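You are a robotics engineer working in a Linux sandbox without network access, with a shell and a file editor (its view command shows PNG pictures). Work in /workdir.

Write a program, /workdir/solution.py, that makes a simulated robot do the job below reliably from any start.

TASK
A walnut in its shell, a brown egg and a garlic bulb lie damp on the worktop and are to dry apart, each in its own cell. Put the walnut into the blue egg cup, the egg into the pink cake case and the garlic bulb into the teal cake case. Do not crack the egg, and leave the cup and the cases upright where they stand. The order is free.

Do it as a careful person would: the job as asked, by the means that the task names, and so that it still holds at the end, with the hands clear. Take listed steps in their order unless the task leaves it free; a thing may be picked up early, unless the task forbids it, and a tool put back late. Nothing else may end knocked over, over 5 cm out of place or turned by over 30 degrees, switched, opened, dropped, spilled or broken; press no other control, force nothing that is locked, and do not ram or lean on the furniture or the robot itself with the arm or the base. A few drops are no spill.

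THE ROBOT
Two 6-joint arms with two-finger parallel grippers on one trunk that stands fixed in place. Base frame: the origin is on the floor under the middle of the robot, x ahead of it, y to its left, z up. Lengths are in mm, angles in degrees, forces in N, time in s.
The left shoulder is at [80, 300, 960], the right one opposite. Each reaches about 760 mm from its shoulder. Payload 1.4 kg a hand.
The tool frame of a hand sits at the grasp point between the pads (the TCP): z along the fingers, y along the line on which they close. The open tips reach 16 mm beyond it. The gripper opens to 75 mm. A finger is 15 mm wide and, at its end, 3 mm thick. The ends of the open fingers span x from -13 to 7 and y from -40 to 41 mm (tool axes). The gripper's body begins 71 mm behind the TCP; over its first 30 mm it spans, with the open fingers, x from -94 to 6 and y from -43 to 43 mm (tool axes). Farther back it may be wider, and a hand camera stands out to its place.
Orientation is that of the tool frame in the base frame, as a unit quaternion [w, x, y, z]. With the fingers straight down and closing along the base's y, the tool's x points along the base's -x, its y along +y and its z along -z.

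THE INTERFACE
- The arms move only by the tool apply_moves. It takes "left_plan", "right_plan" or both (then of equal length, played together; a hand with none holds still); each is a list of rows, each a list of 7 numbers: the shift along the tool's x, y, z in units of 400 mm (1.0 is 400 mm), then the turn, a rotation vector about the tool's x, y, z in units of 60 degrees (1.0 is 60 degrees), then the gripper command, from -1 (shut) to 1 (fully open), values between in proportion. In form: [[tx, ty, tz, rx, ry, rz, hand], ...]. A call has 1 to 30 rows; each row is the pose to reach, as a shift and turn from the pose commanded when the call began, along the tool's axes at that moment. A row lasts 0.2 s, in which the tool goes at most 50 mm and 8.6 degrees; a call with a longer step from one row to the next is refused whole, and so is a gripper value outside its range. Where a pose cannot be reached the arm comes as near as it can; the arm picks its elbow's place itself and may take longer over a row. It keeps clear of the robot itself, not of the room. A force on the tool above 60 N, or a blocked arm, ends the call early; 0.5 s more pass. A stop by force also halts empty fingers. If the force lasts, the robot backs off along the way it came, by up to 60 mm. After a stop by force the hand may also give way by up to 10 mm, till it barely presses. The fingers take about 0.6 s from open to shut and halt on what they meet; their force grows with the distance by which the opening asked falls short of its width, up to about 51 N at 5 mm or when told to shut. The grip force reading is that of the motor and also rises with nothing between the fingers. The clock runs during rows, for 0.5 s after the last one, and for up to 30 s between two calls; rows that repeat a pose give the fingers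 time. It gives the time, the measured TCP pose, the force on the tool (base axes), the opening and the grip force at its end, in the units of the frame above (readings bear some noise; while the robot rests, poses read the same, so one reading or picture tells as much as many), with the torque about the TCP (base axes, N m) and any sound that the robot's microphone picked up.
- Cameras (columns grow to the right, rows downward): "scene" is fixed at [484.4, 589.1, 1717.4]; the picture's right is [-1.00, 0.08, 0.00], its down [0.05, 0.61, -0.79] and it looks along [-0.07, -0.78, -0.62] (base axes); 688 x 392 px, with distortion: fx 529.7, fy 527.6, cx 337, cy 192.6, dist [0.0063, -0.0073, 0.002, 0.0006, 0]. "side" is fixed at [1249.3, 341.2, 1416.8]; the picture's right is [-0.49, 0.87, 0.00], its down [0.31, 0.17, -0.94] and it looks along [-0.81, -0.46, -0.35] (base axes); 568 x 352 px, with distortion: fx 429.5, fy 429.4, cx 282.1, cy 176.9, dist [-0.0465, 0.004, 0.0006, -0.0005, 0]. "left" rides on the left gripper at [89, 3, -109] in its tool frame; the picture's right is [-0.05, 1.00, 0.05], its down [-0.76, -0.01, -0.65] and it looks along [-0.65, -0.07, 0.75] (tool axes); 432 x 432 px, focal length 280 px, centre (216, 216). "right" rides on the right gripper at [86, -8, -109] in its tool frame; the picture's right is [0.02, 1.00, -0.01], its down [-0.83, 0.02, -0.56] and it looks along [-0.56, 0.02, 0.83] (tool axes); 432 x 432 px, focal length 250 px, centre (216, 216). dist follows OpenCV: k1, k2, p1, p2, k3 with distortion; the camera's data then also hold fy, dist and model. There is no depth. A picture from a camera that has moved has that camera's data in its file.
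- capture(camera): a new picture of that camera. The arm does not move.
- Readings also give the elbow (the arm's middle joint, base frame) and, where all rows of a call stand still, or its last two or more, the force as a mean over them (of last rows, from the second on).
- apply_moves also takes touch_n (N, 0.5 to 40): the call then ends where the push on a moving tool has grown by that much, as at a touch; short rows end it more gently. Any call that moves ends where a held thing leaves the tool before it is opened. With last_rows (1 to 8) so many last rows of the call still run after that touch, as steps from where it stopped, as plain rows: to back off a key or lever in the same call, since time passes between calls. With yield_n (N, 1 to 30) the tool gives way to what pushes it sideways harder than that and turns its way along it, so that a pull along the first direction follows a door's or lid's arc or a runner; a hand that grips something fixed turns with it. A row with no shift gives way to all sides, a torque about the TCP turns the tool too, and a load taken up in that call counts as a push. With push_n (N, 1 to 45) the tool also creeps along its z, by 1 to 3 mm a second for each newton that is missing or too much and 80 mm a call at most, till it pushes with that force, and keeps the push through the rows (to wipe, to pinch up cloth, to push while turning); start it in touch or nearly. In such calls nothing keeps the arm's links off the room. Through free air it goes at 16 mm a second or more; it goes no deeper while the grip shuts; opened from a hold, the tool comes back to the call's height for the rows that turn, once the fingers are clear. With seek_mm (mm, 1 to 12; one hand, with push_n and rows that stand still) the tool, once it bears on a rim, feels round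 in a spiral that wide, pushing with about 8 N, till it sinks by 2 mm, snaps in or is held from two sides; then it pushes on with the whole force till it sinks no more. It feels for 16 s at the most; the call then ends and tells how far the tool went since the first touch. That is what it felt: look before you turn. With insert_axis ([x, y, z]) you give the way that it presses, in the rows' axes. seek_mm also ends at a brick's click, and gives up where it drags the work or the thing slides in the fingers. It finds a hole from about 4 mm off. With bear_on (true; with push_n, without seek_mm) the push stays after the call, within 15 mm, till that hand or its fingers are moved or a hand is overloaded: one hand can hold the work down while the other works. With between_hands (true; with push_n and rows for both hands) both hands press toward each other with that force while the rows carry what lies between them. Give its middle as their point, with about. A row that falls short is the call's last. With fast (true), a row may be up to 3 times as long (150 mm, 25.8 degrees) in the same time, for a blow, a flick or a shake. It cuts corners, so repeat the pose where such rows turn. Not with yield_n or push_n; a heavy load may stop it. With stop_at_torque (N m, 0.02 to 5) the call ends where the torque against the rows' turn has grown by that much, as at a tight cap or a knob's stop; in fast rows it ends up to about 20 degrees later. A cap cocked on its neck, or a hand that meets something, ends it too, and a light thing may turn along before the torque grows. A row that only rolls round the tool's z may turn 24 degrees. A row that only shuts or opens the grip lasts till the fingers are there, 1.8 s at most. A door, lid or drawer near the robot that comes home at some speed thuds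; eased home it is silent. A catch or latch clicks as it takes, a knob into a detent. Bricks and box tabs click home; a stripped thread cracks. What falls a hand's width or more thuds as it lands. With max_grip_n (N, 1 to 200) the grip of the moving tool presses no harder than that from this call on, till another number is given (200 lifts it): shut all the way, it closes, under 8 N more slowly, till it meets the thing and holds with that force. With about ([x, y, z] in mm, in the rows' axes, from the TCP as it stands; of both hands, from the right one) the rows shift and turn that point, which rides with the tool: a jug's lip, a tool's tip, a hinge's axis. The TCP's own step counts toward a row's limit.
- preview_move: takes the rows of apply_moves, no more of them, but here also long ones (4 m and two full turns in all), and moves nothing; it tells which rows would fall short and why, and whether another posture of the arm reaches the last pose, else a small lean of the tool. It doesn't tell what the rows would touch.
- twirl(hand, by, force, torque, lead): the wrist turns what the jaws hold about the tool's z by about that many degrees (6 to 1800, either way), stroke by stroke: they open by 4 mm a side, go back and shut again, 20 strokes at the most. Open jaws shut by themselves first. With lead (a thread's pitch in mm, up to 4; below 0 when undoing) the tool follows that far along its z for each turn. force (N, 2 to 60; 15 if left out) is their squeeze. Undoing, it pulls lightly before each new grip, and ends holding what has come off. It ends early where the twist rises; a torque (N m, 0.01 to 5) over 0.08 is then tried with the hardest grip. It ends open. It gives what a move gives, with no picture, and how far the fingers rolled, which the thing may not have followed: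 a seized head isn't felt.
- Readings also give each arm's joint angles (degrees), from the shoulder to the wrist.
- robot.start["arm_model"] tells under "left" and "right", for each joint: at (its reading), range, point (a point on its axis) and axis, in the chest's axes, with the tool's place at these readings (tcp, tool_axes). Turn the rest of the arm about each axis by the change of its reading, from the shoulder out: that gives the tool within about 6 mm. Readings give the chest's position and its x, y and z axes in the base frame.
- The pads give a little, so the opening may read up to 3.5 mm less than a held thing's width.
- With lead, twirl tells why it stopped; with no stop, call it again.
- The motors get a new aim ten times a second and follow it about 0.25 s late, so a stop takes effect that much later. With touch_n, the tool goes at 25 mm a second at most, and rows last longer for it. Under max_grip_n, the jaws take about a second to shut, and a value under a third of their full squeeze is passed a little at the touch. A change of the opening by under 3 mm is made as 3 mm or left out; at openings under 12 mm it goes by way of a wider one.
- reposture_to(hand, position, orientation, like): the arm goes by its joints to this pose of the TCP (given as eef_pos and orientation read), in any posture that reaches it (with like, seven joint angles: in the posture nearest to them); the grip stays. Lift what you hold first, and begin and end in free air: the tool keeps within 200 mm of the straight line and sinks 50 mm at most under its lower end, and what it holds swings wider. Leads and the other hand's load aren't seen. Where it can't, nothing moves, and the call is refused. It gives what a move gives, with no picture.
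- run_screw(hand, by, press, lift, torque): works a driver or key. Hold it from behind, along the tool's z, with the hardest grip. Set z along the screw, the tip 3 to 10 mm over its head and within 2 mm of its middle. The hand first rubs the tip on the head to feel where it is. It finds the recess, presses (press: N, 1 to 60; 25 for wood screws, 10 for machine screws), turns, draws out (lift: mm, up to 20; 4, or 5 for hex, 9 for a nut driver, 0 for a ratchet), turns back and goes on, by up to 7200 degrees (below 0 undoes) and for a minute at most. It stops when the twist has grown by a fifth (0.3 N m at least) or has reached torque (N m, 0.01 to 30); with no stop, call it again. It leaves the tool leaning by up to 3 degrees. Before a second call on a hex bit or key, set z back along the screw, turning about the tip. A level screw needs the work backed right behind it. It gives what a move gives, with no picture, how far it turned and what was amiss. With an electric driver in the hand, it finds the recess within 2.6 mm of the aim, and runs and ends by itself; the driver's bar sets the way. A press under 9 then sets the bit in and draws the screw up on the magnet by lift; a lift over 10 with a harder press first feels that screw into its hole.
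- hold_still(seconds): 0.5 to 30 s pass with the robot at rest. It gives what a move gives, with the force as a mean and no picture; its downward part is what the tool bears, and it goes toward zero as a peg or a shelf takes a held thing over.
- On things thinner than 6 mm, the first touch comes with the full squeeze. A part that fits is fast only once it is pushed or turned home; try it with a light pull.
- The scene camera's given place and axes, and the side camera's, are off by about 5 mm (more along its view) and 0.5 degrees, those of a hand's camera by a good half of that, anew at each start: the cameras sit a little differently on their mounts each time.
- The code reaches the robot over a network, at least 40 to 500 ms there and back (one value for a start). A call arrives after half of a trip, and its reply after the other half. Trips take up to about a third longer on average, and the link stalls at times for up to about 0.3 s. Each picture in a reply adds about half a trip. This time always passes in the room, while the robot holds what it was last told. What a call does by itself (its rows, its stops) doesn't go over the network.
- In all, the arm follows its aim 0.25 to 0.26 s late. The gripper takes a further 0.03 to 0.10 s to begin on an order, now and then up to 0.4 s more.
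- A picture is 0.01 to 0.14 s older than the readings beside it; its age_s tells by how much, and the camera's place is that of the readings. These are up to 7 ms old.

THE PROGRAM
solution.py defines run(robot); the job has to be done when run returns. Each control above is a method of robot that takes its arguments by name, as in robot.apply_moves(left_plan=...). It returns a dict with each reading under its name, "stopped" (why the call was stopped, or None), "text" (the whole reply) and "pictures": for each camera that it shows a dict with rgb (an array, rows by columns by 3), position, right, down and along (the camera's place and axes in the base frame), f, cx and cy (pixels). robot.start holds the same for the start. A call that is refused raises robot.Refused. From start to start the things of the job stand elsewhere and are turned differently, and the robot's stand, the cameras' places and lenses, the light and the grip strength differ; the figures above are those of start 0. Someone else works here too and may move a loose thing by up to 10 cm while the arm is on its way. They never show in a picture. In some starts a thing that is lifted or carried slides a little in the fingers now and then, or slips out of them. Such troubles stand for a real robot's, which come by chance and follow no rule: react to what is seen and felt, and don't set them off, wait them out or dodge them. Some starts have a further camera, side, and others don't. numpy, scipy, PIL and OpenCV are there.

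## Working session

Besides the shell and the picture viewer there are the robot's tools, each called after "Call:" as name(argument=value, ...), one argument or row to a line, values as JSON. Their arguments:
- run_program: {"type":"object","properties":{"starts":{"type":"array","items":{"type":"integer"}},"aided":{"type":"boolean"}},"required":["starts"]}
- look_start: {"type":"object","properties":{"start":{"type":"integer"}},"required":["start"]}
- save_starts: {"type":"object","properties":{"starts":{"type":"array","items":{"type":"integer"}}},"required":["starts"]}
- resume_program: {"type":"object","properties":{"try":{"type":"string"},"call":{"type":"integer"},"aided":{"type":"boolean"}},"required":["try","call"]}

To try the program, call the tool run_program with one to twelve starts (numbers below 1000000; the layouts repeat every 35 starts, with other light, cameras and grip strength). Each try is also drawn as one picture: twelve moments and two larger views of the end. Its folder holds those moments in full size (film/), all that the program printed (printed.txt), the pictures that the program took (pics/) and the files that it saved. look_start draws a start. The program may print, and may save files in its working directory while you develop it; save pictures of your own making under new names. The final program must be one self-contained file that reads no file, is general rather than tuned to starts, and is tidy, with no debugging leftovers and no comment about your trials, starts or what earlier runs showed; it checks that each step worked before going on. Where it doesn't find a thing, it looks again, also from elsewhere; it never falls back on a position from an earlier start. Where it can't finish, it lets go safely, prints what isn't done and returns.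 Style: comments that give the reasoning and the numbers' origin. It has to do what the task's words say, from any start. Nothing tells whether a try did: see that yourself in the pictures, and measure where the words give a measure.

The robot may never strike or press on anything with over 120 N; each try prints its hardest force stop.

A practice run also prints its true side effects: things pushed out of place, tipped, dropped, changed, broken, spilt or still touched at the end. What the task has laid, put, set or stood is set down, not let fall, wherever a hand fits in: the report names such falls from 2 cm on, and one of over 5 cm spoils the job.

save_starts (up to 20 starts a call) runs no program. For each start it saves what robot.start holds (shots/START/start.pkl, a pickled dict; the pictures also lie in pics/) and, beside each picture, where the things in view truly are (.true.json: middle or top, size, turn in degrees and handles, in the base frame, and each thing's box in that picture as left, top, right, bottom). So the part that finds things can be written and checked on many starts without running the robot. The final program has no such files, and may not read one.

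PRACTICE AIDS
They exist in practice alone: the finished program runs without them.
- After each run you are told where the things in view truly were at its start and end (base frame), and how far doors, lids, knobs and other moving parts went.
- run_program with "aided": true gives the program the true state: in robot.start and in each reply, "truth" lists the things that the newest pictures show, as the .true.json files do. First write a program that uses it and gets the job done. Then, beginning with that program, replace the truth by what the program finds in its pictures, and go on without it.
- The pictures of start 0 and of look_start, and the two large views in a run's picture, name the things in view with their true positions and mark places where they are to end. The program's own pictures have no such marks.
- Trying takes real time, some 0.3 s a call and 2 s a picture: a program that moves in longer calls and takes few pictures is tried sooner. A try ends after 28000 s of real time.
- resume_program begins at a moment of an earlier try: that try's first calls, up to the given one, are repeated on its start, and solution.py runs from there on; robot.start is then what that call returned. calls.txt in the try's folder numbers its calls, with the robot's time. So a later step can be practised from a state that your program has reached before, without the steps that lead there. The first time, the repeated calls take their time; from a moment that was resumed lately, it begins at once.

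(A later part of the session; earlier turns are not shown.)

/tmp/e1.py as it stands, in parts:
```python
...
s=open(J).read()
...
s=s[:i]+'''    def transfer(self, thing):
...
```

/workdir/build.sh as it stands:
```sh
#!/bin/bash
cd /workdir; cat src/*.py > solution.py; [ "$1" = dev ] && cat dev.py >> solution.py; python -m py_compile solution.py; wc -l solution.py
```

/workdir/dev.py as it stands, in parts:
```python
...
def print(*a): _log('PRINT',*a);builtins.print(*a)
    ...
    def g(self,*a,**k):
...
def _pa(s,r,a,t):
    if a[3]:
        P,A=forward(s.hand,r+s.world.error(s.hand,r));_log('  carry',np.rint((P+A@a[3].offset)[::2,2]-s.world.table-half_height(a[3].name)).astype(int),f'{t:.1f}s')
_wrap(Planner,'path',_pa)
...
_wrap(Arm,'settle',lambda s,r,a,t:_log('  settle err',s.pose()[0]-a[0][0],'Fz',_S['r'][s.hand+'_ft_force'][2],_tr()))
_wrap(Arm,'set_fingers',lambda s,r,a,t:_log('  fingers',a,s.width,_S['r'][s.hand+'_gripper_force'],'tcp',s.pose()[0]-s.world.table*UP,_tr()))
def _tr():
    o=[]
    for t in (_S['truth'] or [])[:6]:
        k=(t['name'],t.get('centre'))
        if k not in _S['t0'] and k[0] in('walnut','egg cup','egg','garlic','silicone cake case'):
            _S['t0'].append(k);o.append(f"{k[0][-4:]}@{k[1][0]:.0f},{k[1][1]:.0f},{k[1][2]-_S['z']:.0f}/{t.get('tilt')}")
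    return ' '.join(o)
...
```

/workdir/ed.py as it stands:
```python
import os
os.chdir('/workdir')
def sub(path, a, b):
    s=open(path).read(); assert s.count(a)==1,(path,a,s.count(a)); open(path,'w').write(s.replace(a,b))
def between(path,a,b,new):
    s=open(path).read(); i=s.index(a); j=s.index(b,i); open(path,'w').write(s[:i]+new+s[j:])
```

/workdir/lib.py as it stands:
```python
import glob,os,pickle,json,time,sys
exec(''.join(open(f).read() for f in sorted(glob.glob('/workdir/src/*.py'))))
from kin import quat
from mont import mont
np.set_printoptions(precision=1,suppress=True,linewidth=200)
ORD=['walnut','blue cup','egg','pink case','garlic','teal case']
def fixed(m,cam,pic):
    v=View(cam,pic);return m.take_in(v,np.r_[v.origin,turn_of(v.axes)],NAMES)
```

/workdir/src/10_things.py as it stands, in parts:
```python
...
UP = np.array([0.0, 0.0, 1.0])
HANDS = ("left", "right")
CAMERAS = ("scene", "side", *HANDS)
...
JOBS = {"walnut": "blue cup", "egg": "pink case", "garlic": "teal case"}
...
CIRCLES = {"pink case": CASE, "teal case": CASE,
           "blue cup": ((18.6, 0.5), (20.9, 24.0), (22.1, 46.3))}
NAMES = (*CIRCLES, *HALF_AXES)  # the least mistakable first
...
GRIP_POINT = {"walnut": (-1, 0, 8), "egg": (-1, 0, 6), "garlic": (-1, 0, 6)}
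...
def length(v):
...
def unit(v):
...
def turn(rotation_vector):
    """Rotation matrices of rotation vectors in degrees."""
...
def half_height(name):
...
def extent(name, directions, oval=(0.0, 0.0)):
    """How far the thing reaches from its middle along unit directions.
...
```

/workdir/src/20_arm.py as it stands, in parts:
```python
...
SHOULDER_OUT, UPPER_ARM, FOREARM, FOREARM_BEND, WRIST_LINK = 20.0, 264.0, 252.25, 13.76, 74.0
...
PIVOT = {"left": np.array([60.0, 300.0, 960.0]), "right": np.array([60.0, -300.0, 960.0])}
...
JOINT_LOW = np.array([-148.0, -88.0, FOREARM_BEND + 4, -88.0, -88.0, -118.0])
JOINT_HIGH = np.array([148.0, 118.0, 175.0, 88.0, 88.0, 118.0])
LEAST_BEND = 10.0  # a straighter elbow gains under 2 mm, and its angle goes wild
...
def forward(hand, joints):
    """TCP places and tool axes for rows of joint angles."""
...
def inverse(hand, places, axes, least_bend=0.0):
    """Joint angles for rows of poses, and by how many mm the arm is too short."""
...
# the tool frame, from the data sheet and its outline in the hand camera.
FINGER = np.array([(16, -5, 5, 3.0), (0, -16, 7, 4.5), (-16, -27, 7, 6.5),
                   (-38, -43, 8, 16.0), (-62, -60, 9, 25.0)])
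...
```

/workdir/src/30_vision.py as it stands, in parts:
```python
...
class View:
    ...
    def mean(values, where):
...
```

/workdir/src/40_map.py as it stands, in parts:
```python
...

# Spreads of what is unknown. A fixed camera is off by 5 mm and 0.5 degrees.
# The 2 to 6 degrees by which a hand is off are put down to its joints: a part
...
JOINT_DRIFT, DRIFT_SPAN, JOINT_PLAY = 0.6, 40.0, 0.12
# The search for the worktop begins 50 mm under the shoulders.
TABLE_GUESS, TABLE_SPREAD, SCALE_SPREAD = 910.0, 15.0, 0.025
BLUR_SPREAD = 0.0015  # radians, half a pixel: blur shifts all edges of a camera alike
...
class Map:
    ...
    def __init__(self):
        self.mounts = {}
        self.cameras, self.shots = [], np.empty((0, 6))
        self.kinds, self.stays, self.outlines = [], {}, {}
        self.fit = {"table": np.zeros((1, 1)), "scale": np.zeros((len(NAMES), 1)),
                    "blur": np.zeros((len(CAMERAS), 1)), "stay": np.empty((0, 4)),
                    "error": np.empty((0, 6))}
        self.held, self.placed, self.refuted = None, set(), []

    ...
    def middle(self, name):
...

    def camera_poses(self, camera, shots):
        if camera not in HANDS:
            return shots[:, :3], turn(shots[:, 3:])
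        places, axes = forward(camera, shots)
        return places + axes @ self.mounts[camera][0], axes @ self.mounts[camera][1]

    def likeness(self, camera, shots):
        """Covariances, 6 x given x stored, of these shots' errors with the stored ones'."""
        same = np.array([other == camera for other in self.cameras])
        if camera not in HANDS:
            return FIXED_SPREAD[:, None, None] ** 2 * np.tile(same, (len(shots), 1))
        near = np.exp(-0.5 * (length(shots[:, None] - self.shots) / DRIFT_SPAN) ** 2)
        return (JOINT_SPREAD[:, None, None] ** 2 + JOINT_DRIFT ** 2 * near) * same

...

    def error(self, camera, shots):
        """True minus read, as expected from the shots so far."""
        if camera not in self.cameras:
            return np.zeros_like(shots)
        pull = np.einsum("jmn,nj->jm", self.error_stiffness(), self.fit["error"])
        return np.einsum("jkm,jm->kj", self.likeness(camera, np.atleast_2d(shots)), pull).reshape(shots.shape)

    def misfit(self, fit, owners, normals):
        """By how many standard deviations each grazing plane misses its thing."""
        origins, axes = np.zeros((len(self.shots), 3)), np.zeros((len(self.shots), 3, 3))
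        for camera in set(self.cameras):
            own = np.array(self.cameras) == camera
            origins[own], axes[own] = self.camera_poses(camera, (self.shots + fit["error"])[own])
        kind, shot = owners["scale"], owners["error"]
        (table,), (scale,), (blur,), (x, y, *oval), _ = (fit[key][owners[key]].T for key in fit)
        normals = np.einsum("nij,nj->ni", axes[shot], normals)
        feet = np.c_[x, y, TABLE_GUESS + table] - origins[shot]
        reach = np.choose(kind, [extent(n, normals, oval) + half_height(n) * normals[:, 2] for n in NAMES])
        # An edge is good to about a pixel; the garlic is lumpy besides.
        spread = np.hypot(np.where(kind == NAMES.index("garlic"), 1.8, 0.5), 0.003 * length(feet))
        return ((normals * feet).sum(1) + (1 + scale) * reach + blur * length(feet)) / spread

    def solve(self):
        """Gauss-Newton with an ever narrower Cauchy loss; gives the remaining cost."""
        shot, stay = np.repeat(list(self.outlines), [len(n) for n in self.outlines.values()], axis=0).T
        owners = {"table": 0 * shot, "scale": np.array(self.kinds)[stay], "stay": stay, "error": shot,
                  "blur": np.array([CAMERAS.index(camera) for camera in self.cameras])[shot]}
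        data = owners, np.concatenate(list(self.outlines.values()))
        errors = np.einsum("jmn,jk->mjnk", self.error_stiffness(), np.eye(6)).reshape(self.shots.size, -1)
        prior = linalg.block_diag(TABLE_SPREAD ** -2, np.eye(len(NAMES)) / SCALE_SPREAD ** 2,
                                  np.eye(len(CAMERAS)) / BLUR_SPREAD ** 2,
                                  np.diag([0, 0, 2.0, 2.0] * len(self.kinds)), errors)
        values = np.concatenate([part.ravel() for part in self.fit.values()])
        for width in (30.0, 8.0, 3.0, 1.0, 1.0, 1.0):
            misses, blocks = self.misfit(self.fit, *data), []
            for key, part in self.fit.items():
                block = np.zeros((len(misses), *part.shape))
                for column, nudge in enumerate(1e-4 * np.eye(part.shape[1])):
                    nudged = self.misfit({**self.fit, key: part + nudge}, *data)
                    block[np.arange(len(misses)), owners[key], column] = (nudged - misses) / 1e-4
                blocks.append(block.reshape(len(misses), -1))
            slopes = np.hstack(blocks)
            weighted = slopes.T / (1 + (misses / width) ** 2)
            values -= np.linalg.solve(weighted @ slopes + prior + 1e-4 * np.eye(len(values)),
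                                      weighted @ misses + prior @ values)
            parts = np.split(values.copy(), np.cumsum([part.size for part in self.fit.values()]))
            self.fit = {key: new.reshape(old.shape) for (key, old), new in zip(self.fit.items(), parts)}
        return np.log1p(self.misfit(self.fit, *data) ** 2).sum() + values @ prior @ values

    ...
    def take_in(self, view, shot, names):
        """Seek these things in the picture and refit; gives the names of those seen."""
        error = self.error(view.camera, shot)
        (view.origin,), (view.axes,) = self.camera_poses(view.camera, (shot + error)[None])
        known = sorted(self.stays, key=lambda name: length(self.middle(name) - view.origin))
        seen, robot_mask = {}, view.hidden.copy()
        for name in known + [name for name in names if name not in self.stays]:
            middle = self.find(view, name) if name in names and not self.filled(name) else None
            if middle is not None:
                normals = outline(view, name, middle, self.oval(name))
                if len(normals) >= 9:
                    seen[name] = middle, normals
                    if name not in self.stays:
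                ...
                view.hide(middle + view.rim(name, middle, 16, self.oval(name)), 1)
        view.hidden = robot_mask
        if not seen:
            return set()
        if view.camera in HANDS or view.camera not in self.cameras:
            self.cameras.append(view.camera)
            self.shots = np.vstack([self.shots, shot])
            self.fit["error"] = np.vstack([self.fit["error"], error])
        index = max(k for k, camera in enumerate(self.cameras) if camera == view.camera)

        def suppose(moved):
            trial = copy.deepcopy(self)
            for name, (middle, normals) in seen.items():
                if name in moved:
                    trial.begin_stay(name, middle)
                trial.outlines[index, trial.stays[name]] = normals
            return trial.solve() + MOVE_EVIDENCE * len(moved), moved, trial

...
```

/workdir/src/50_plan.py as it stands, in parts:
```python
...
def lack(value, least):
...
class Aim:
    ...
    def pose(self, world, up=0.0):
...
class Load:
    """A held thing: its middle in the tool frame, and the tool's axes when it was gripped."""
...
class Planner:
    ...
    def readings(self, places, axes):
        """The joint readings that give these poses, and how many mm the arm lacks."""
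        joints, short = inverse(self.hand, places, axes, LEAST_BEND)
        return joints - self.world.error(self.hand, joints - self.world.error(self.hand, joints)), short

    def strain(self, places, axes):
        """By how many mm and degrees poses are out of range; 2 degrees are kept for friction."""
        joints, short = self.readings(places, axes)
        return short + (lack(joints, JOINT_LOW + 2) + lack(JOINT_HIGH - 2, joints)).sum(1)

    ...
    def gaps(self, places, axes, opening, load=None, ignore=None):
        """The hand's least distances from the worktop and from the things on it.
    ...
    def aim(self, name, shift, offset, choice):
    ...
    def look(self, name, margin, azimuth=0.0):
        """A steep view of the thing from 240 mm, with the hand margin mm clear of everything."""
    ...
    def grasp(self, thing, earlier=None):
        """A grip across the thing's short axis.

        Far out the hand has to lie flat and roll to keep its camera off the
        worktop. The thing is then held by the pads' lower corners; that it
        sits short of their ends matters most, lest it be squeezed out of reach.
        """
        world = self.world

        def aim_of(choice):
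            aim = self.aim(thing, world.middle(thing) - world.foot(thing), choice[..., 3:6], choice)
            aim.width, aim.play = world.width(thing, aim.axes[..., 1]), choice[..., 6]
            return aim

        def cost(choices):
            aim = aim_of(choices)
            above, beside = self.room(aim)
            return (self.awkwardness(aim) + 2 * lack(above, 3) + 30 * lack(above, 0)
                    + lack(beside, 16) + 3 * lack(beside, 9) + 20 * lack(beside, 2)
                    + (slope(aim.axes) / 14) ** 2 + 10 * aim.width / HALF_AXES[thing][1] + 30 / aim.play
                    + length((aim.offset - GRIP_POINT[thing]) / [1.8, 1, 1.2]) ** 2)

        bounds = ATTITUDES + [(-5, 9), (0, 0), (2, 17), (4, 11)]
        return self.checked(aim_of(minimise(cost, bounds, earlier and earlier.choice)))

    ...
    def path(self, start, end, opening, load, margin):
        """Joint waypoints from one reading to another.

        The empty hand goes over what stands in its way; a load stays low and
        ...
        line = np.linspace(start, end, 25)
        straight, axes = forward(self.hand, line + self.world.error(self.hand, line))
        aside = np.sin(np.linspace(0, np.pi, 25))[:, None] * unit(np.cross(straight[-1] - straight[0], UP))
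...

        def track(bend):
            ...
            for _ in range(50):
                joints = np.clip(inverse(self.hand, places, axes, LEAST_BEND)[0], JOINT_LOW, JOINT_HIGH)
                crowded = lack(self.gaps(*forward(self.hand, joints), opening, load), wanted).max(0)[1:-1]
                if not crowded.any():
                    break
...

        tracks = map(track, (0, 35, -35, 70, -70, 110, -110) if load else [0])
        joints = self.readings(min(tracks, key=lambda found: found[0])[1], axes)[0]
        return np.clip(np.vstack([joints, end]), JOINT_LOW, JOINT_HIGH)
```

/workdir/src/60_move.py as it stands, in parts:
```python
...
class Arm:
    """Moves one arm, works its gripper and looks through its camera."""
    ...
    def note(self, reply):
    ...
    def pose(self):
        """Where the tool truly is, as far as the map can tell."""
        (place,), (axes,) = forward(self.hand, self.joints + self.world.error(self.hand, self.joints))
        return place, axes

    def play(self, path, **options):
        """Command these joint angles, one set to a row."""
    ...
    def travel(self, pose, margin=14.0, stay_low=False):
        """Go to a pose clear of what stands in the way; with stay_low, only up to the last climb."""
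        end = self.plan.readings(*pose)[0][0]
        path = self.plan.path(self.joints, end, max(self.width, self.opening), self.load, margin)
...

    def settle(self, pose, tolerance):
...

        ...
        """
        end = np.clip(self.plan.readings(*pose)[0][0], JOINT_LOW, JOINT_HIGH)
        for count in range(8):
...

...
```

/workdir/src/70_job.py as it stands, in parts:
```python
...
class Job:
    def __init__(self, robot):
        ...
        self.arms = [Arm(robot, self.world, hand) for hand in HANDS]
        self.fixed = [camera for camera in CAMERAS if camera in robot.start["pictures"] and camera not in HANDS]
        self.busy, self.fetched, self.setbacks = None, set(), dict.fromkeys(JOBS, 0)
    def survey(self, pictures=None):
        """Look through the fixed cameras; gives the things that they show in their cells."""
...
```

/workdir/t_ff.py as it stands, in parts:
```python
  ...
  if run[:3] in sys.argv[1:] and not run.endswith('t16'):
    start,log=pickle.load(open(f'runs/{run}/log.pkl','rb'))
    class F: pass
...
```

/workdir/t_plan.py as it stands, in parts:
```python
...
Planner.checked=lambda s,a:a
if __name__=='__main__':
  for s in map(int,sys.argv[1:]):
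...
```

```bash
cd /workdir && grep -h "PLAN look" runs/014_start{31,66,10}/out.txt | awk '$7>660' | sed 's/  */ /g' | cut -c1-200 | head -5; grep -h "PLAN look" runs/014_start11/out.txt | sed 's/  */ /g' | cut -c1-200 | head -3;  grep -h "PLAN grasp" runs/014_start31/out.txt | sed 's/  */ /g' | cut -c1-200 | head -2; python -c "
import json;print(json.load(open('shots/31/pics/000_scene.true.json'))['things'][:3])"; cat t_err.py | head -50
```

```text
6 PLAN look blue cup right r 555 [ -0.2 29.1 55.7 14.3 0. 124.4] slope 24 w 75.0 strain [0.] gaps [104.1 82.9] q [37.2 35.9 46.2 68.9 -2.9 50.5] 0.0s
10 PLAN look walnut right r 742 [ 0.6 44.9 -112. 4.6 0. 124.5] slope 41 w 75.0 strain [0.] gaps [62. 93.1] q [ 22.4 49.8 41.4 41.3 1.1 -108.5] 0.0s
41 PLAN look teal case right r 545 [ 0.6 28.1 -49.3 10.8 0. 123.4] slope 21 w 75.0 strain [0.] gaps [96.3 63. ] q [-10.3 32.9 48.9 68. 1.9 -42.3] 0.0s
83 PLAN look pink case right r 396 [ -0. 28. -2.7 14.5 0. 126.1] slope 1 w 75.0 strain [0.] gaps [115. 91.1] q [14. 1.2 88.5 59.2 -0.3 0.3] 0.1s
112 PLAN look pink case right r 399 [ -0. 28. -2.4 15. 0. 124.1] slope 1 w 75.0 strain [0.] gaps [113.6 89.1] q [13.8 2.7 87.2 59.4 -0.9 -0. ] 0.1s
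6 PLAN look teal case right r 493 [ -0.2 28. -45.5 15. 0. 123.4] slope 20 w 75.0 strain [0.] gaps [98.8 74.5] q [ -0.1 20.6 73. 58.5 3. -39.9] 0.0s
9 PLAN look garlic right r 361 [ 0.3 28. -35.9 14.9 0. 119.5] slope 16 w 75.0 strain [0.] gaps [104.2 81.3] q [ 5.6 -8. 101.9 55. 4.9 -29.9] 0.0s
40 PLAN look pink case right r 455 [ -0.5 28. -40.9 15. 0. 118.5] slope 18 w 75.0 strain [0.] gaps [95.8 78.8] q [ 16.3 12.1 82.2 54.2 5.7 -35. ] 0.0s
15 PLAN grasp walnut right r 740 [ 9. 65.1 -46.3 5.4 0. 10.2 11. ] slope 41 w 29.6 strain [0.] gaps [ 0.5 45. ] q [ 18.8 71.5 24.5 16.4 -8.4 -48.3] 0.1s
18 PLAN grasp walnut right r 737 [ 5.9 64.4 -44.6 4.1 0. 10.2 10.8] slope 39 w 29.7 strain [-0.] gaps [ 0.1 48.1] q [ 19.3 71.4 24.6 17.1 -4.8 -44.7] 0.1s
[{'name': 'walnut', 'centre': [768.0, -69.0, 932.0], 'size': [34.0, 29.0, 29.0], 'yaw': 34.0, 'tilt': 0, 'foot_top_z': [918.0, 947.0], 'box': [384, 150, 398, 166]}, {'name': 'egg cup', 'centre': [465.0, 86.0, 942.0], 'size': [48.0, 48.0, 48.0], 'yaw': -171.0, 'tilt': 0, 'foot_top_z': [918.0, 966.0], 'box': [241, 202, 265, 232]}, {'name': 'egg', 'centre': [586.0, -250.0, 938.0], 'size': [54.0, 41.0, 40.0], 'yaw': -122.0, 'tilt': 0, 'foot_top_z': [918.0, 958.0], 'box': [413, 240, 437, 265]}]
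import glob,pickle,sys
exec(''.join(open(f).read() for f in sorted(glob.glob('src/[123]*.py'))))
from scipy.optimize import least_squares
np.set_printoptions(precision=1,suppress=True,linewidth=200)
D=pickle.load(open('meas.pkl','rb'))
NOM={'walnut':33.2+28+27.9,'blue cup':46+46+46.5,'egg':54.2+41.5+40.3,'pink case':63.7*2+30.1,'teal case':63.7*2+30.1,'garlic':121.5}
for s in map(int,sys.argv[1:]):
    print(s)
    for d in D[s]:
        obs=[o for o in d['obs'] if len(o[4])>=14 and o[0]!='garlic']
        if len(obs)<2: continue
        def f(x):
            dR=turn(x[3:]);C=d['p']+x[:3]+dR@(d['C']-d['p']);r=[]
            for n,j,c,yaw,N,sz in obs:
                W=N@(dR@d['A']).T;r.append(W@(c-C)+sum(sz)/NOM[n]*extent(n,W,yaw))
            return np.r_[np.concatenate(r),x/50]
        r=least_squares(f,np.zeros(6),loss='cauchy',f_scale=.7)
        Z=turn(-d['q'][0]*UP)
        print(d['h'][0],len(obs),d['q'].round(),Z@r.x[:3],Z@r.x[3:],round(np.median(abs(r.fun)),2))
```

```bash
cd /workdir && cat > t_collect.py <<'EOF'
from lib import *
import re
class Fake:
    def capture(s,camera): return s.reply
def collect(d):
    start,log=pickle.load(open(d+'/log.pkl','rb'));T=dict(zip(ORD,start['truth'][:6]))
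    if [t['name'] for t in T.values()]!=['walnut','egg cup','egg','silicone cake case','garlic','silicone cake case']: return None
    moved={n:1e9 for n in ORD}
    for l in open(d+'/out.txt'):
        for k,x,y in re.findall(r'(\w+)@(-?\d+),(-?\d+)',l):
            n={'lnut':'walnut','cup':'blue cup','egg':'egg','rlic':'garlic'}.get(k) or min(('pink case','teal case'),key=lambda n:length(np.array(T[n]['centre'][:2])-[int(x),int(y)]))
            moved[n]=min(moved[n],float(l.split()[0]))
    r=Fake();r.start=start;j=Job(r);m=j.world;j.survey(start['pictures']);t=0;obs=[];last={h:np.zeros(6) for h in HANDS}
    for k,kw,rep in log:
        if 'time' in rep and k!='capture':
            t=rep['time']
            for a in j.arms:
                q=a.joints;a.note(rep);dq=a.joints-q;last[a.hand]=np.clip(last[a.hand]+dq/0.3,-1,1)
                a.grip=rep[a.hand+'_gripper_force']
        elif kw['camera'] in HANDS:
            a=j.arms[HANDS.index(kw['camera'])];r.reply=rep
            live=[n for n in NAMES if moved[n]>t+1 and not any(JOBS[x]==n and moved[x]<t+1 and a.grip<5 and length(a.pose()[0]-T[n]['centre'])<100 for x in JOBS)]
            for n in list(m.stays):
                if n in JOBS and n not in live: del m.stays[n]
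            m.sought=lambda live=live:[n for n in live if n in m.stays]
            a.load=None
            if a.grip>5 and a.width>15:
                th=max((x for x in JOBS if moved[x]<t+1),key=moved.get,default='walnut');th='walnut' if a.width<35 else th
                a.load=Load(th,np.array(GRIP_POINT[th],float),a.pose()[1],np.zeros(2))
            n0=len(m.shots);seen=a.look()
            for n in seen: obs.append(dict(hand=a.hand,shot=n0,q=a.joints.copy(),last=last[a.hand].copy(),name=n,N=m.outlines[n0,m.stays[n]],t=t,load=a.load is not None))
    return dict(d=d,T=T,obs=obs,mounts=m.mounts,given={a.hand:a.given_mount for a in j.arms})
if __name__=='__main__':
    from multiprocessing import Pool
    ds=[d for d in sorted(glob.glob('runs/0*')) if d>='runs/009' and os.path.exists(d+'/log.pkl')]
    R=[x for x in Pool(2).map(collect,ds) if x];pickle.dump(R,open('obs.pkl','wb'));print([(x['d'][5:],len(x['obs'])) for x in R])
EOF
time OMP_NUM_THREADS=1 python t_collect.py
```

```text
[('009_start0', 34), ('009_start1', 38), ('009_start2', 35), ('009_start5', 29), ('010_start10', 31), ('010_start14', 29), ('010_start16', 33), ('010_start23', 36), ('010_start3', 26), ('010_start31', 31), ('011_start0', 14), ('011_start2', 16), ('011_start35', 13), ('012_start10', 31), ('012_start16', 46), ('012_start26', 34), ('012_start3', 41), ('013_start11', 46), ('013_start12', 34), ('013_start16', 39), ('013_start31', 35), ('013_start4', 36), ('013_start6', 34), ('013_start7', 35), ('013_start9', 41), ('014_start10', 35), ('014_start11', 44), ('014_start16', 36), ('014_start31', 34), ('014_start51', 35), ('014_start66', 35)]
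real	0m45.467s
user	1m27.066s
sys	0m1.668s
```

```bash
cd /workdir && cat > t_vc.py <<'EOF'
from lib import *
from scipy.optimize import least_squares,minimize
np.set_printoptions(precision=2)
NOM={'walnut':33.2+28+27.9,'blue cup':46+46+46.5,'egg':54.2+41.5+40.3,'pink case':63.7*2+30.1,'teal case':63.7*2+30.1,'garlic':121.5}
def frames(hand,q):
    sw,sh,el,pi,ya,ro=q;Z=turn(sw*UP);p0=PIVOT[hand];o=lambda a,l:Z@[l*np.sin(np.radians(a)),0,l*np.cos(np.radians(a))]
    p1=p0+Z@[20,0,0];p2=p1+o(sh,UPPER_ARM);p3=p2+o(sh+el-FOREARM_BEND,FOREARM);p4=p3+o(sh+el+pi,74)
    (P,),(A,)=forward(hand,q);W=Z@turn(np.array([0,sh+el+pi,0]))
    pts=np.array([p0,p1,p2,p3,p4,p4]);ax=np.array([UP,Z[:,1],Z[:,1],Z[:,1],W[:,0],A[:,2]])
    masses=[(1.3,(p1+p2)/2,1),(1.0,(p2+p3)/2,2),(.45,p3*.3+p4*.7,3),(.4,p4+30*A[:,2],4),(.8,p4+A@[15,0,75],5)]
    tau=np.array([sum(m*9.81e-3*np.cross(c-pts[j],-UP)@ax[j] for m,c,k in masses if k>=j) for j in range(6)])
    return pts,ax,tau,P,A
def build(R):
    out=[]
    for hand in HANDS:
        O=[]
        for o in R['obs']:
            if o['hand']!=hand or len(o['N'])<12: continue
            t=R['T'][o['name']];sc=sum(t['size'])/NOM[o['name']];y=np.radians(2*t['yaw'])
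            o.update(sc=sc,oval=(np.cos(y),np.sin(y)),c=np.array([*t['centre'][:2],np.mean([u['foot_top_z'][0] for u in R['T'].values()])+sc*half_height(o['name'])]));O.append(o)
        if len(O)<8: continue
        lens,LA=R['mounts'][hand];Q=np.array([o['q'] for o in O]);C=np.array([o['c'] for o in O])
        def pred(e):
            P,A=forward(hand,Q+e);return np.einsum('nij,ni->nj',A@LA,C-P-A@lens),A@LA
        e=np.zeros(6)
        for it in range(2):
            X,A=pred(e);M=[];I=[]
            for o,x,a in zip(O,X,A):
                ex=o['sc']*extent(o['name'],o['N']@a.T,o['oval']);w=np.ones(len(ex))
                for _ in range(6):
                    H=o['N'].T*w@o['N'];x=np.linalg.solve(H,-o['N'].T*w@ex);w=1/(1+((o['N']@x+ex)/(1.5 if o['name']=='garlic' else .7))**2)
                M.append(x);I.append(np.linalg.inv(H))
            M=np.array(M)
            def f(e):
                d=pred(e)[0]-M;s=unit(M);return np.r_[(d-.8*s*(d*s).sum(1)[:,None]).ravel()/3,e/2]
            e=least_squares(f,e,loss='cauchy').x
        X,A=pred(e);d=M-X;s=unit(M);rng=(d*s).sum(1);ok=(length(d-s*rng[:,None])<14)&(abs(rng)<.09*length(M))
        O=[o for o,k in zip(O,ok) if k];Q,C,M,X,A,s=Q[ok],C[ok],M[ok],X[ok],A[ok],s[ok];I=np.array(I)[ok]
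        F=[frames(hand,q+e) for q in Q];rad=np.pi/180
        J=np.array([-(np.cross(f[1],c-f[0])*rad)@a for f,c,a in zip(F,C,A)]) # n,6,3
        y=(M-X+np.einsum('nji,j->ni',J,e))
        out.append(dict(d=R['d'],hand=hand,O=O,Q=Q,C=C,M=M,A=A,s=s,I=I,F=F,J=J,y=y,e=e))
    return out
def comps(D,SP=40.):
    O,Q,C,M,A,s,I,F,J=[D[k] for k in'O Q C M A s I F J'.split()];n=len(O);K={}
    one=np.ones((n,n));eye=np.eye(n);shot=np.array([o['shot'] for o in O]);same=1.*(shot[:,None]==shot);nm=np.array([o['name'] for o in O]);thing=1.*(nm[:,None]==nm)
    def k(B,G): B=B.reshape(n,-1,3);return (np.einsum('aki,bkj->aibj',B,B)*G[:,None,:,None]).reshape(3*n,3*n)
    tau=np.array([f[2] for f in F]);last=np.array([o['last'] for o in O]);rad=np.pi/180
    for j in range(6):
        B=J[:,j];K[f'const{j}']=k(B,one);K[f'white{j}']=k(B,same);K[f'own{j}']=k(B,np.exp(-.5*((Q[:,None,j]-Q[:,j])/SP)**2))
        K[f'all{j}']=k(B,np.exp(-.5*(length(Q[:,None]-Q)/SP)**2));K[f'last{j}']=k(B,np.outer(last[:,j],last[:,j]))
        if j: K[f'flex{j}']=k(B,np.outer(tau[:,j],tau[:,j]));g=np.tanh(tau[:,j]/.05);K[f'sign{j}']=k(B,np.outer(g,g))
    for nme,fr,pt in(('base',lambda f:np.eye(3),0),('swing',lambda f:np.c_[f[1][1],np.cross(UP,f[1][1]),UP],1),('wrist',lambda f:np.c_[f[1][3],f[1][4],np.cross(f[1][3],f[1][4])],4),('tool',lambda f:f[4],4)):
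        K['T'+nme]=k(np.array([fr(f).T@a for f,a in zip(F,A)]),one)
        K['R'+nme]=k(np.array([np.cross(fr(f).T,c-f[0][pt])@a*rad for f,a,c in zip(F,A,C)]),one)
    K['Rcam']=k(np.array([np.cross(np.eye(3),m)*rad for m in M]),one);K['focal']=k(M*[0,0,.01],one)
    K['thingpos']=k(A,thing);K['thingscale']=k(M/100,thing)
    for g,nn in(('wal',['walnut']),('gar',['garlic']),('egg',['egg']),('cell',list(CIRCLES))):
        G=eye*np.isin(nm,nn);K['lat_'+g]=k(np.tile(np.eye(3),(n,1,1)),G);K['rng_'+g]=k(M/100,G);K['edge_'+g]=k(np.linalg.cholesky(I).transpose(0,2,1),G)
    return K
def fit(DS,KS,names,iters=40):
    v=np.full(len(names),.3);S=[np.array([K[n] for n in names]) for K in KS]
    for it in range(iters):
        a=np.zeros(len(names));b=a.copy();ll=0
        for D,Ks in zip(DS,S):
            Cv=np.tensordot(v,Ks,1)+1e-3*np.eye(Ks.shape[1]);Ci=np.linalg.inv(Cv);y=D['y'].ravel();al=Ci@y
            a+=Ks@al@al;b+=Ks.reshape(len(v),-1)@Ci.ravel();ll+=y@al+np.linalg.slogdet(Cv)[1]
        v*=(a/np.maximum(b,1e-12))**.8
    return dict(zip(names,np.sqrt(v))),ll/2
def show(r):
    v,ll=r;print('NLL',round(ll,1));g={}
    for n,x in v.items():
        if n[-1].isdigit(): g.setdefault(n[:-1],np.zeros(6))[int(n[-1])]=x
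    for n in g: print('  ',n,g[n])
    print('  ',{n:round(float(x),2) for n,x in v.items() if not n[-1].isdigit()})
if __name__=='__main__':
    DS=[D for R in pickle.load(open('obs.pkl','rb')) for D in build(R)];pickle.dump(DS,open('ds.pkl','wb'));print(len(DS),sum(len(D['O']) for D in DS))
    KS=[comps(D) for D in DS];N=list(KS[0]);base=[n for n in N if n[:3] in('lat','rng','edg','thi')]
    show(fit(DS,KS,N,80));show(fit(DS,KS,base+[n for n in N if n[:-1] in('const','all','white')]))
EOF
time OMP_NUM_THREADS=2 python t_vc.py
```

```text
37 936
NLL 3194.7
   const [0.43 0.   0.   1.29 0.76 2.15]
   white [0.04 0.04 0.   0.   0.   0.06]
   own [0.13 0.1  0.17 0.01 1.08 0.01]
   all [0.1  0.04 0.   0.03 0.05 0.02]
   last [0.14 0.05 0.   0.   0.04 0.  ]
   flex [0.   0.02 0.   0.25 0.09 0.  ]
   sign [0.   0.   0.   1.29 0.06 0.  ]
   {'Tbase': 4.36, 'Rbase': 0.0, 'Tswing': 0.0, 'Rswing': 0.0, 'Twrist': 0.0, 'Rwrist': 0.88, 'Ttool': 0.0, 'Rtool': 0.0, 'Rcam': 0.11, 'focal': 0.16, 'thingpos': 0.75, 'thingscale': 1.99, 'lat_wal': 0.42, 'rng_wal': 0.82, 'edge_wal': 0.71, 'lat_gar': 0.08, 'rng_gar': 0.43, 'edge_gar': 1.95, 'lat_egg': 0.66, 'rng_egg': 0.0, 'edge_egg': 1.16, 'lat_cell': 0.0, 'rng_cell': 1.21, 'edge_cell': 0.4}
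NLL 3652.5
   const [0.6  0.83 0.74 1.39 1.52 2.24]
   white [0.07 0.06 0.01 0.   0.06 0.01]
   all [0.34 0.08 0.03 0.23 0.35 0.03]
   {'thingpos': 1.11, 'thingscale': 2.05, 'lat_wal': 0.07, 'rng_wal': 0.95, 'edge_wal': 0.68, 'lat_gar': 0.27, 'rng_gar': 1.18, 'edge_gar': 1.74, 'lat_egg': 0.29, 'rng_egg': 0.02, 'edge_egg': 1.21, 'lat_cell': 0.01, 'rng_cell': 1.11, 'edge_cell': 0.53}
real	0m3.546s
user	0m5.069s
sys	0m0.252s
```

```bash
cd /workdir && cat > t_vc2.py <<'EOF'
from t_vc import *
DS=pickle.load(open('ds.pkl','rb'))
def sh(r):
    v,ll=r;show(({n:x for n,x in v.items() if n[:3] not in('lat','rng','edg')},ll))
for SP in (40.,80.):
  KS=[comps(D,SP) for D in DS];N=list(KS[0]);base=[n for n in N if n[:3] in('lat','rng','edg','thi')]+[n for n in N if n[:-1] in('const','own','white')]
  for ex in ([],['Tbase'],['Tbase','last0'],['Tbase','Rwrist'],['Tbase','Rwrist','last0'])[(0 if SP==40 else 1):(5 if SP==40 else 2)]:
    print(SP,ex,end=' ');sh(fit(DS,KS,base+ex,60))
KS=[comps(D) for D in DS];v,_=fit(DS,KS,N,60);S={};TB=[];RW=[]
for D,K in zip(DS,KS):
    al=np.linalg.solve(sum(v[n]**2*K[n] for n in N)+1e-3*np.eye(D['y'].size),D['y'].ravel()).reshape(-1,3)
    TB.append((D['hand'],v['Tbase']**2*np.einsum('nij,nj->i',D['A'],al)))
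    for nm in ORD:
        k=np.array([o['name']==nm for o in D['O']])
        if k.sum()>=4:
            sc=[o['sc'] for o in D['O'] if o['name']==nm][0];S.setdefault(nm,[]).append((100*(sc-1),100*(sc-1)-v['thingscale']**2*(D['M'][k]/100*al[k]).sum()))
for nm in S: a=np.array(S[nm]);print(nm,len(a),'truth',a[:,0].mean().round(1),a[:,0].std().round(1),'apparent',a[:,1].mean().round(1),a[:,1].std().round(1),'diff sd',(a[:,1]-a[:,0]).std().round(1))
for h in HANDS: a=np.array([t for k,t in TB if k==h]);print(h,a.mean(0),a.std(0))
EOF
time OMP_NUM_THREADS=2 python t_vc2.py
```

```text
40.0 [] NLL 3627.7
   const [0.45 1.08 1.09 1.63 0.84 2.24]
   white [0.12 0.06 0.02 0.01 0.07 0.01]
   own [0.58 0.13 0.38 0.34 1.52 0.18]
   {'thingpos': 1.09, 'thingscale': 2.04}
40.0 ['Tbase'] NLL 3490.5
   const [0.4  0.13 0.   1.83 1.07 2.28]
   white [0.12 0.06 0.01 0.01 0.08 0.  ]
   own [0.28 0.17 0.36 0.16 1.36 0.18]
   {'thingpos': 0.8, 'thingscale': 2.03, 'Tbase': 4.34}
40.0 ['Tbase', 'last0'] NLL 3296.0
   const [0.46 0.06 0.02 1.92 1.29 2.25]
   white [0.06 0.06 0.01 0.01 0.01 0.06]
   own [0.13 0.17 0.22 0.19 1.12 0.09]
   last [0.14 0.   0.   0.   0.   0.  ]
   {'thingpos': 0.79, 'thingscale': 1.98, 'Tbase': 4.42}
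40.0 ['Tbase', 'Rwrist'] NLL 3480.2
   const [0.4  0.1  0.01 1.74 0.37 2.16]
   white [0.12 0.06 0.   0.   0.06 0.  ]
   own [0.28 0.19 0.27 0.16 1.33 0.18]
   {'thingpos': 0.81, 'thingscale': 2.04, 'Tbase': 4.36, 'Rwrist': 1.05}
40.0 ['Tbase', 'Rwrist', 'last0'] NLL 3286.6
   const [0.46 0.07 0.02 1.84 0.86 2.15]
   white [0.06 0.06 0.   0.   0.01 0.06]
   own [0.14 0.18 0.17 0.19 1.1  0.11]
   last [0.14 0.   0.   0.   0.   0.  ]
   {'thingpos': 0.79, 'thingscale': 1.99, 'Tbase': 4.43, 'Rwrist': 0.97}
80.0 ['Tbase'] NLL 3501.7
   const [0.02 0.16 0.   1.81 0.03 2.29]
   white [0.13 0.07 0.01 0.01 0.06 0.01]
   own [0.52 0.26 0.32 0.31 1.8  0.27]
   {'thingpos': 0.81, 'thingscale': 2.03, 'Tbase': 4.27}
walnut 27 truth -0.4 2.4 apparent 0.1 2.6 diff sd 1.6
blue cup 23 truth -0.2 2.1 apparent -1.5 2.7 diff sd 0.8
egg 32 truth -0.1 1.9 apparent 0.2 2.1 diff sd 1.8
teal case 20 truth -0.0 1.8 apparent -2.9 2.5 diff sd 1.2
garlic 13 truth -0.4 1.8 apparent 0.6 1.6 diff sd 1.2
pink case 17 truth -0.1 2.0 apparent 0.1 2.3 diff sd 0.8
left [-2.82  0.61  0.65] [3.55 1.68 1.46]
right [-4.77  0.39  1.76] [3.9  2.94 1.76]
real	0m6.485s
user	0m11.597s
sys	0m0.296s
```

```bash
cd /workdir && cp -r src /tmp/src_before_model && cat > /tmp/e3.py <<'EOF'
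import sys; sys.path.insert(0,'/workdir')
from ed import *
M='src/40_map.py'
between(M,'# Spreads of what is unknown.','# The search for the worktop','''# Spreads of what is unknown. A fixed camera or an arm's foot is off by 5 mm,
# the former also by 0.5 degrees. The 2 to 6 degrees by which a hand is off are
# put down to its joints, mostly the wrist's: a part that stays, a part that
# drifts over 40 degrees of that joint's turn, and some play.
SHIFT_SPREAD = 5.0
FIXED_SPREAD = np.array([3.0, 3.0, 3.0, 0.7, 0.7, 0.7])
JOINT_SPREAD = np.array([0.6, 0.4, 0.4, 2.2, 1.4, 2.4])
JOINT_DRIFT = np.array([0.3, 0.2, 0.35, 0.25, 1.4, 0.25])
JOINT_PLAY = np.array([0.13, 0.07, 0.04, 0.06, 0.1, 0.06])
DRIFT_SPAN = 40.0
''')
sub(M,'''"blur": np.zeros((len(CAMERAS), 1)),''','''"camera": np.zeros((len(CAMERAS), 4)),''')
sub(M,'''    def camera_poses(self, camera, shots):
''','''    def shift(self, camera):
        return self.fit["camera"][CAMERAS.index(camera), 1:]

    def tool_poses(self, hand, joints):
        """Where the tool truly is at rows of joint readings."""
        places, axes = forward(hand, joints + self.error(hand, joints))
        return places + self.shift(hand), axes

    def camera_poses(self, camera, shots):
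''')
between(M,'''        near = np.exp(''','''    def error(self''','''        near = np.exp(-0.5 * ((shots.T[:, :, None] - self.shots.T[:, None]) / DRIFT_SPAN) ** 2)
        return (JOINT_SPREAD[:, None, None] ** 2 + JOINT_DRIFT[:, None, None] ** 2 * near) * same

    def error_stiffness(self):
        rows = [self.likeness(camera, shot[None]) for camera, shot in zip(self.cameras, self.shots)]
        return np.linalg.inv(np.concatenate(rows, axis=1) + JOINT_PLAY[:, None, None] ** 2 * np.eye(len(rows)))

''')
sub(M,'(table,), (scale,), (blur,), (x, y, *oval), _','(table,), (scale,), (blur, *shift), (x, y, *oval), _')
sub(M,'TABLE_GUESS + table] - origins[shot]','TABLE_GUESS + table] - origins[shot] - np.transpose(shift)')
sub(M,'"blur": np.array([CAMERAS','"camera": np.array([CAMERAS')
sub(M,'np.eye(len(CAMERAS)) / BLUR_SPREAD ** 2,','np.diag(np.tile([BLUR_SPREAD, *[SHIFT_SPREAD] * 3], len(CAMERAS)) ** -2),')
sub(M,'''        (view.origin,), (view.axes,) = self.camera_poses(view.camera, (shot + error)[None])
''','''        (origin,), (view.axes,) = self.camera_poses(view.camera, (shot + error)[None])
        view.origin = origin + self.shift(view.camera)
''')
P='src/50_plan.py'
sub(P,'joints, short = inverse(self.hand, places, axes, LEAST_BEND)','joints, short = inverse(self.hand, places - self.world.shift(self.hand), axes, LEAST_BEND)')
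sub(P,'forward(self.hand, line + self.world.error(self.hand, line))','self.world.tool_poses(self.hand, line)')
sub(P,'''                joints = np.clip(inverse(self.hand, places, axes, LEAST_BEND)[0], JOINT_LOW, JOINT_HIGH)
                crowded = lack(self.gaps(*forward(self.hand, joints), opening, load), wanted).max(0)[1:-1]
''','''                poses = self.world.tool_poses(self.hand, self.nearest(places, axes))
                crowded = lack(self.gaps(*poses, opening, load), wanted).max(0)[1:-1]
''')
sub(P,'''        joints = self.readings(min(tracks, key=lambda found: found[0])[1], axes)[0]
        return np.clip(np.vstack([joints, end]), JOINT_LOW, JOINT_HIGH)
''','''        return np.vstack([self.nearest(min(tracks, key=lambda found: found[0])[1], axes), end])
''')
sub(P,'''    def strain(''','''    def nearest(self, places, axes):
        return np.clip(self.readings(places, axes)[0], JOINT_LOW, JOINT_HIGH)

    def strain(''')
V='src/60_move.py'
sub(V,'forward(self.hand, self.joints + self.world.error(self.hand, self.joints))','self.world.tool_poses(self.hand, self.joints)')
sub(V,'end = self.plan.readings(*pose)[0][0]','end = self.plan.nearest(*pose)[0]')
sub(V,'end = np.clip(self.plan.readings(*pose)[0][0], JOINT_LOW, JOINT_HIGH)','end = self.plan.nearest(*pose)[0]')
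sub('dev.py','forward(s.hand,r+s.world.error(s.hand,r))','s.world.tool_poses(s.hand,r)')
EOF
python /tmp/e3.py && ./build.sh dev && cat > t_eval.py <<'EOF'
# estimate of each thing in the tool frame at grip time: online map against an oracle that knows the truth
import t_collect,t_vc
from t_collect import *
def ev(d):
    rec=[];ol=Arm.look
    def look(a):
        s=ol(a);m=a.world;p,A=a.pose()
        for n in s:
            x=(m.middle(n)-p)@A
            if length(x)<(25 if n in JOBS else 70): rec.append((a.hand,len(m.shots)-1,n,x))
        return s
    Arm.look=look;R=collect(d);Arm.look=ol;out=[]
    if not R: return out
    for D in t_vc.build(R):
        K=t_vc.comps(D);al=np.linalg.solve(sum(V[n]**2*K[n] for n in K)+1e-3*np.eye(D['y'].size),D['y'].ravel())
        X=D['M']-(sum(V[n]**2*K[n] for n in K if n[:3] in('lat','rng','edg') or n in('thingscale','focal'))@al).reshape(-1,3);lens,LA=R['mounts'][D['hand']]
        for o,x in zip(D['O'],X):
            for h,s,n,e in rec:
                if (h,s,n)==(D['hand'],o['shot'],o['name']): out.append((d[5:],n,e-(lens+LA@x)))
    return out
if not os.path.exists('V.pkl'):
    DS=pickle.load(open('ds.pkl','rb'));KS=[t_vc.comps(D) for D in DS];pickle.dump(t_vc.fit(DS,KS,list(KS[0]),60)[0],open('V.pkl','wb'))
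V=pickle.load(open('V.pkl','rb'))
from multiprocessing import Pool
ds=[d for d in sorted(glob.glob('runs/0*')) if d>='runs/012' and os.path.exists(d+'/log.pkl')]
E=sum(Pool(2).map(ev,ds),[]);np.set_printoptions(precision=1)
for n in ORD: a=np.array([e for _,k,e in E if k==n]);print(n,len(a),a.mean(0),a.std(0),length(a).max().round(1))
print([(d,e) for d,k,e in E if k=='walnut' and d[-2:] in('31','66')][:8])
EOF
OMP_NUM_THREADS=1 python t_eval.py; mv src /tmp/src_new; cp -r /tmp/src_before_model src; OMP_NUM_THREADS=1 python t_eval.py; rm -r src; mv /tmp/src_new src
```

```text
1408 solution.py
walnut 10 [ 0.5  0.3 -0.8] [0.4 0.5 0.9] 3.5
blue cup 14 [0.  0.1 0.3] [0.4 0.9 0.7] 1.8
egg 18 [-0.1 -0.  -0.1] [1.1 0.9 1.5] 4.9
pink case 13 [-0.3 -0.3  1. ] [0.4 0.8 0.7] 2.5
garlic 11 [ 0.1 -0.2 -0.3] [1.  0.4 1.4] 3.8
teal case 8 [ 0.4  0.2 -0.5] [0.5 1.1 1.2] 2.5
[]
walnut 9 [ 0.6  0.2 -1.1] [1.  0.4 1.8] 5.2
blue cup 13 [ 0.1  0.1 -0.4] [0.6 0.3 1.7] 4.5
egg 18 [ 0.7 -0.2 -0.8] [1.5 0.4 2.7] 7.1
pink case 12 [-0.5  0.   1.2] [0.7 0.3 1.6] 5.1
garlic 11 [ 0.  -0.1  0.3] [1.1 0.3 1.7] 3.7
teal case 7 [ 0.8 -0.1 -1.9] [0.5 0.3 1. ] 3.6
[]
```

```bash
cd /workdir && python - <<'EOF'
from ed import *
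M='src/40_map.py'
between(M,'''        """True minus read, as expected''','''    def misfit''','''        """True minus read, as expected from the shots so far, with the play as it was at the last."""
        if camera not in self.cameras:
            return np.zeros_like(shots)
        pull = np.einsum("jmn,nj->jm", self.error_stiffness(), self.fit["error"])
        steady = np.einsum("jkm,jm->kj", self.likeness(camera, np.atleast_2d(shots)), pull)
        return steady.reshape(shots.shape) + JOINT_PLAY ** 2 * pull[:, self.last_shot(camera)]

    def last_shot(self, camera):
        return max(k for k, other in enumerate(self.cameras) if other == camera)

''')
sub(M,'''        index = max(k for k, camera in enumerate(self.cameras) if camera == view.camera)
''','')
sub(M,'trial.outlines[index, trial.stays[name]]','trial.outlines[self.last_shot(view.camera), trial.stays[name]]')
sub('t_eval.py','(25 if','(34 if')
EOF
OMP_NUM_THREADS=1 python t_eval.py; python - <<'EOF'
import pickle,numpy as np
np.set_printoptions(precision=1,suppress=True)
for R in pickle.load(open('/workdir/obs.pkl','rb')):
    if R['d']>'runs/014': print(R['d'],R['mounts']['right'][0],R['mounts']['right'][0]-R['given']['right'][0])
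EOF
```

```text
walnut 20 [ 0.4  0.  -0.8] [0.6 0.3 1. ] 3.7
blue cup 14 [-0.   0.   0.1] [0.3 0.1 0.8] 1.6
egg 30 [ 0.3  0.  -0.2] [0.8 0.6 1.3] 3.3
pink case 14 [-0.4  0.   0.8] [0.3 0.1 0.8] 2.8
garlic 23 [ 0.2 -0.1 -0.4] [0.9 0.3 1.3] 4.2
teal case 6 [ 0.5 -0.1 -1. ] [0.5 0.2 1.2] 2.8
[('014_start31', array([ 0.9,  0.7, -3.5]))]
runs/014_start10 [  80.9   -7.1 -107.4] [-2.6  1.6 -0. ]
runs/014_start11 [  88.4  -10.2 -114.4] [ 1.6  0.9 -2.6]
runs/014_start16 [  78.9   -1.9 -107.4] [1.9 1.2 1.1]
runs/014_start31 [  80.    -1.2 -109.2] [0.8 1.1 0.4]
runs/014_start51 [  79.5   -6.6 -110.6] [ 0.5  1.4 -1.8]
runs/014_start66 [  75.7   -7.  -110.6] [-4.1  1.2  0.3]
```

```bash
cd /workdir && python - <<'EOF'
from ed import *
sub('src/20_arm.py','(16, -5, 5, 3.0)','(16, -5, 7, 3.5)')
sub('src/50_plan.py','/ [1.8, 1, 1.2]) ** 2','/ [2.2, 1, 1]) ** 2')
sub('src/50_plan.py','[(-5, 9), (0, 0), (2, 17), (4, 11)]','[(-5, 11), (0, 0), (2, 17), (4, 11)]')
sub('src/50_plan.py','30 / aim.play','50 / aim.play')
EOF
./build.sh dev; python t_plan.py 3 10 14 16 23 31 | grep -v gar
```

```text
1411 solution.py
3 egg r 715 [-5,61,41,8,0,6,9] sl35 st0 gap 2,13 w41 REST 570 [-5,36,-1,-174,40,0] sl0 st-0 gap 14,45 high 49mm max 25 | 553 [2,32,0,44,0] sl0 st0 gap 31,3 high 82mm max 46 0.3
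10 egg r 738 [6,67,-44,7,0,7,7] sl39 st0 gap 2,51 w41 REST 569 [-5,34,5,-161,-77,0] sl3 st0 gap 15,45 high 0mm max 14 | 524 [3,31,0,44,0] sl0 st-0 gap 31,3 high 74mm max 48 0.3
14 wal r 715 [7,60,-31,5,0,10,11] sl26 st0 gap 1,59 w33 REST 572 [-3,32,1,-157,4,0] sl1 st0 gap 10,45 high 13mm max 21 | 521 [6,30,0,60,0] sl0 st0 gap 49,3 high 76mm max 64 0.3
16 egg r 679 [5,55,-1,0,0,6,9] sl1 st0 gap 4,17 w52 REST 569 [-10,31,8,-95,-80,0] sl4 st0 gap 7,46 high 0mm max 13 | 508 [-2,31,0,44,0] sl0 st0 gap 31,3 high 76mm max 46 0.3
16 wal r 778 [-14,74,64,10,0,16,9] sl59 st0 gap 0,2 w29 REST 568 [-1,33,3,-175,-162,0] sl2 st0 gap 18,45 high 42mm max 25 | 745 [2,74,-13,63,0] sl12 st0 gap 2,3 high 139mm max 62 0.3
23 egg r 736 [17,66,-40,6,0,7,11] sl36 st0 gap 1,61 w44 REST 569 [4,34,2,-151,-83,0] sl1 st0 gap 13,46 high 0mm max 13 | 505 [3,31,0,44,0] sl0 st0 gap 31,3 high 74mm max 45 0.3
31 wal r 745 [11,67,-48,8,0,10,5] sl43 st0 gap 0,39 w29 REST 569 [-10,34,1,-172,-41,0] sl0 st0 gap 11,46 high 0mm max 14 | 559 [1,35,0,60,0] sl0 st0 gap 49,3 high 81mm max 64 0.3
```

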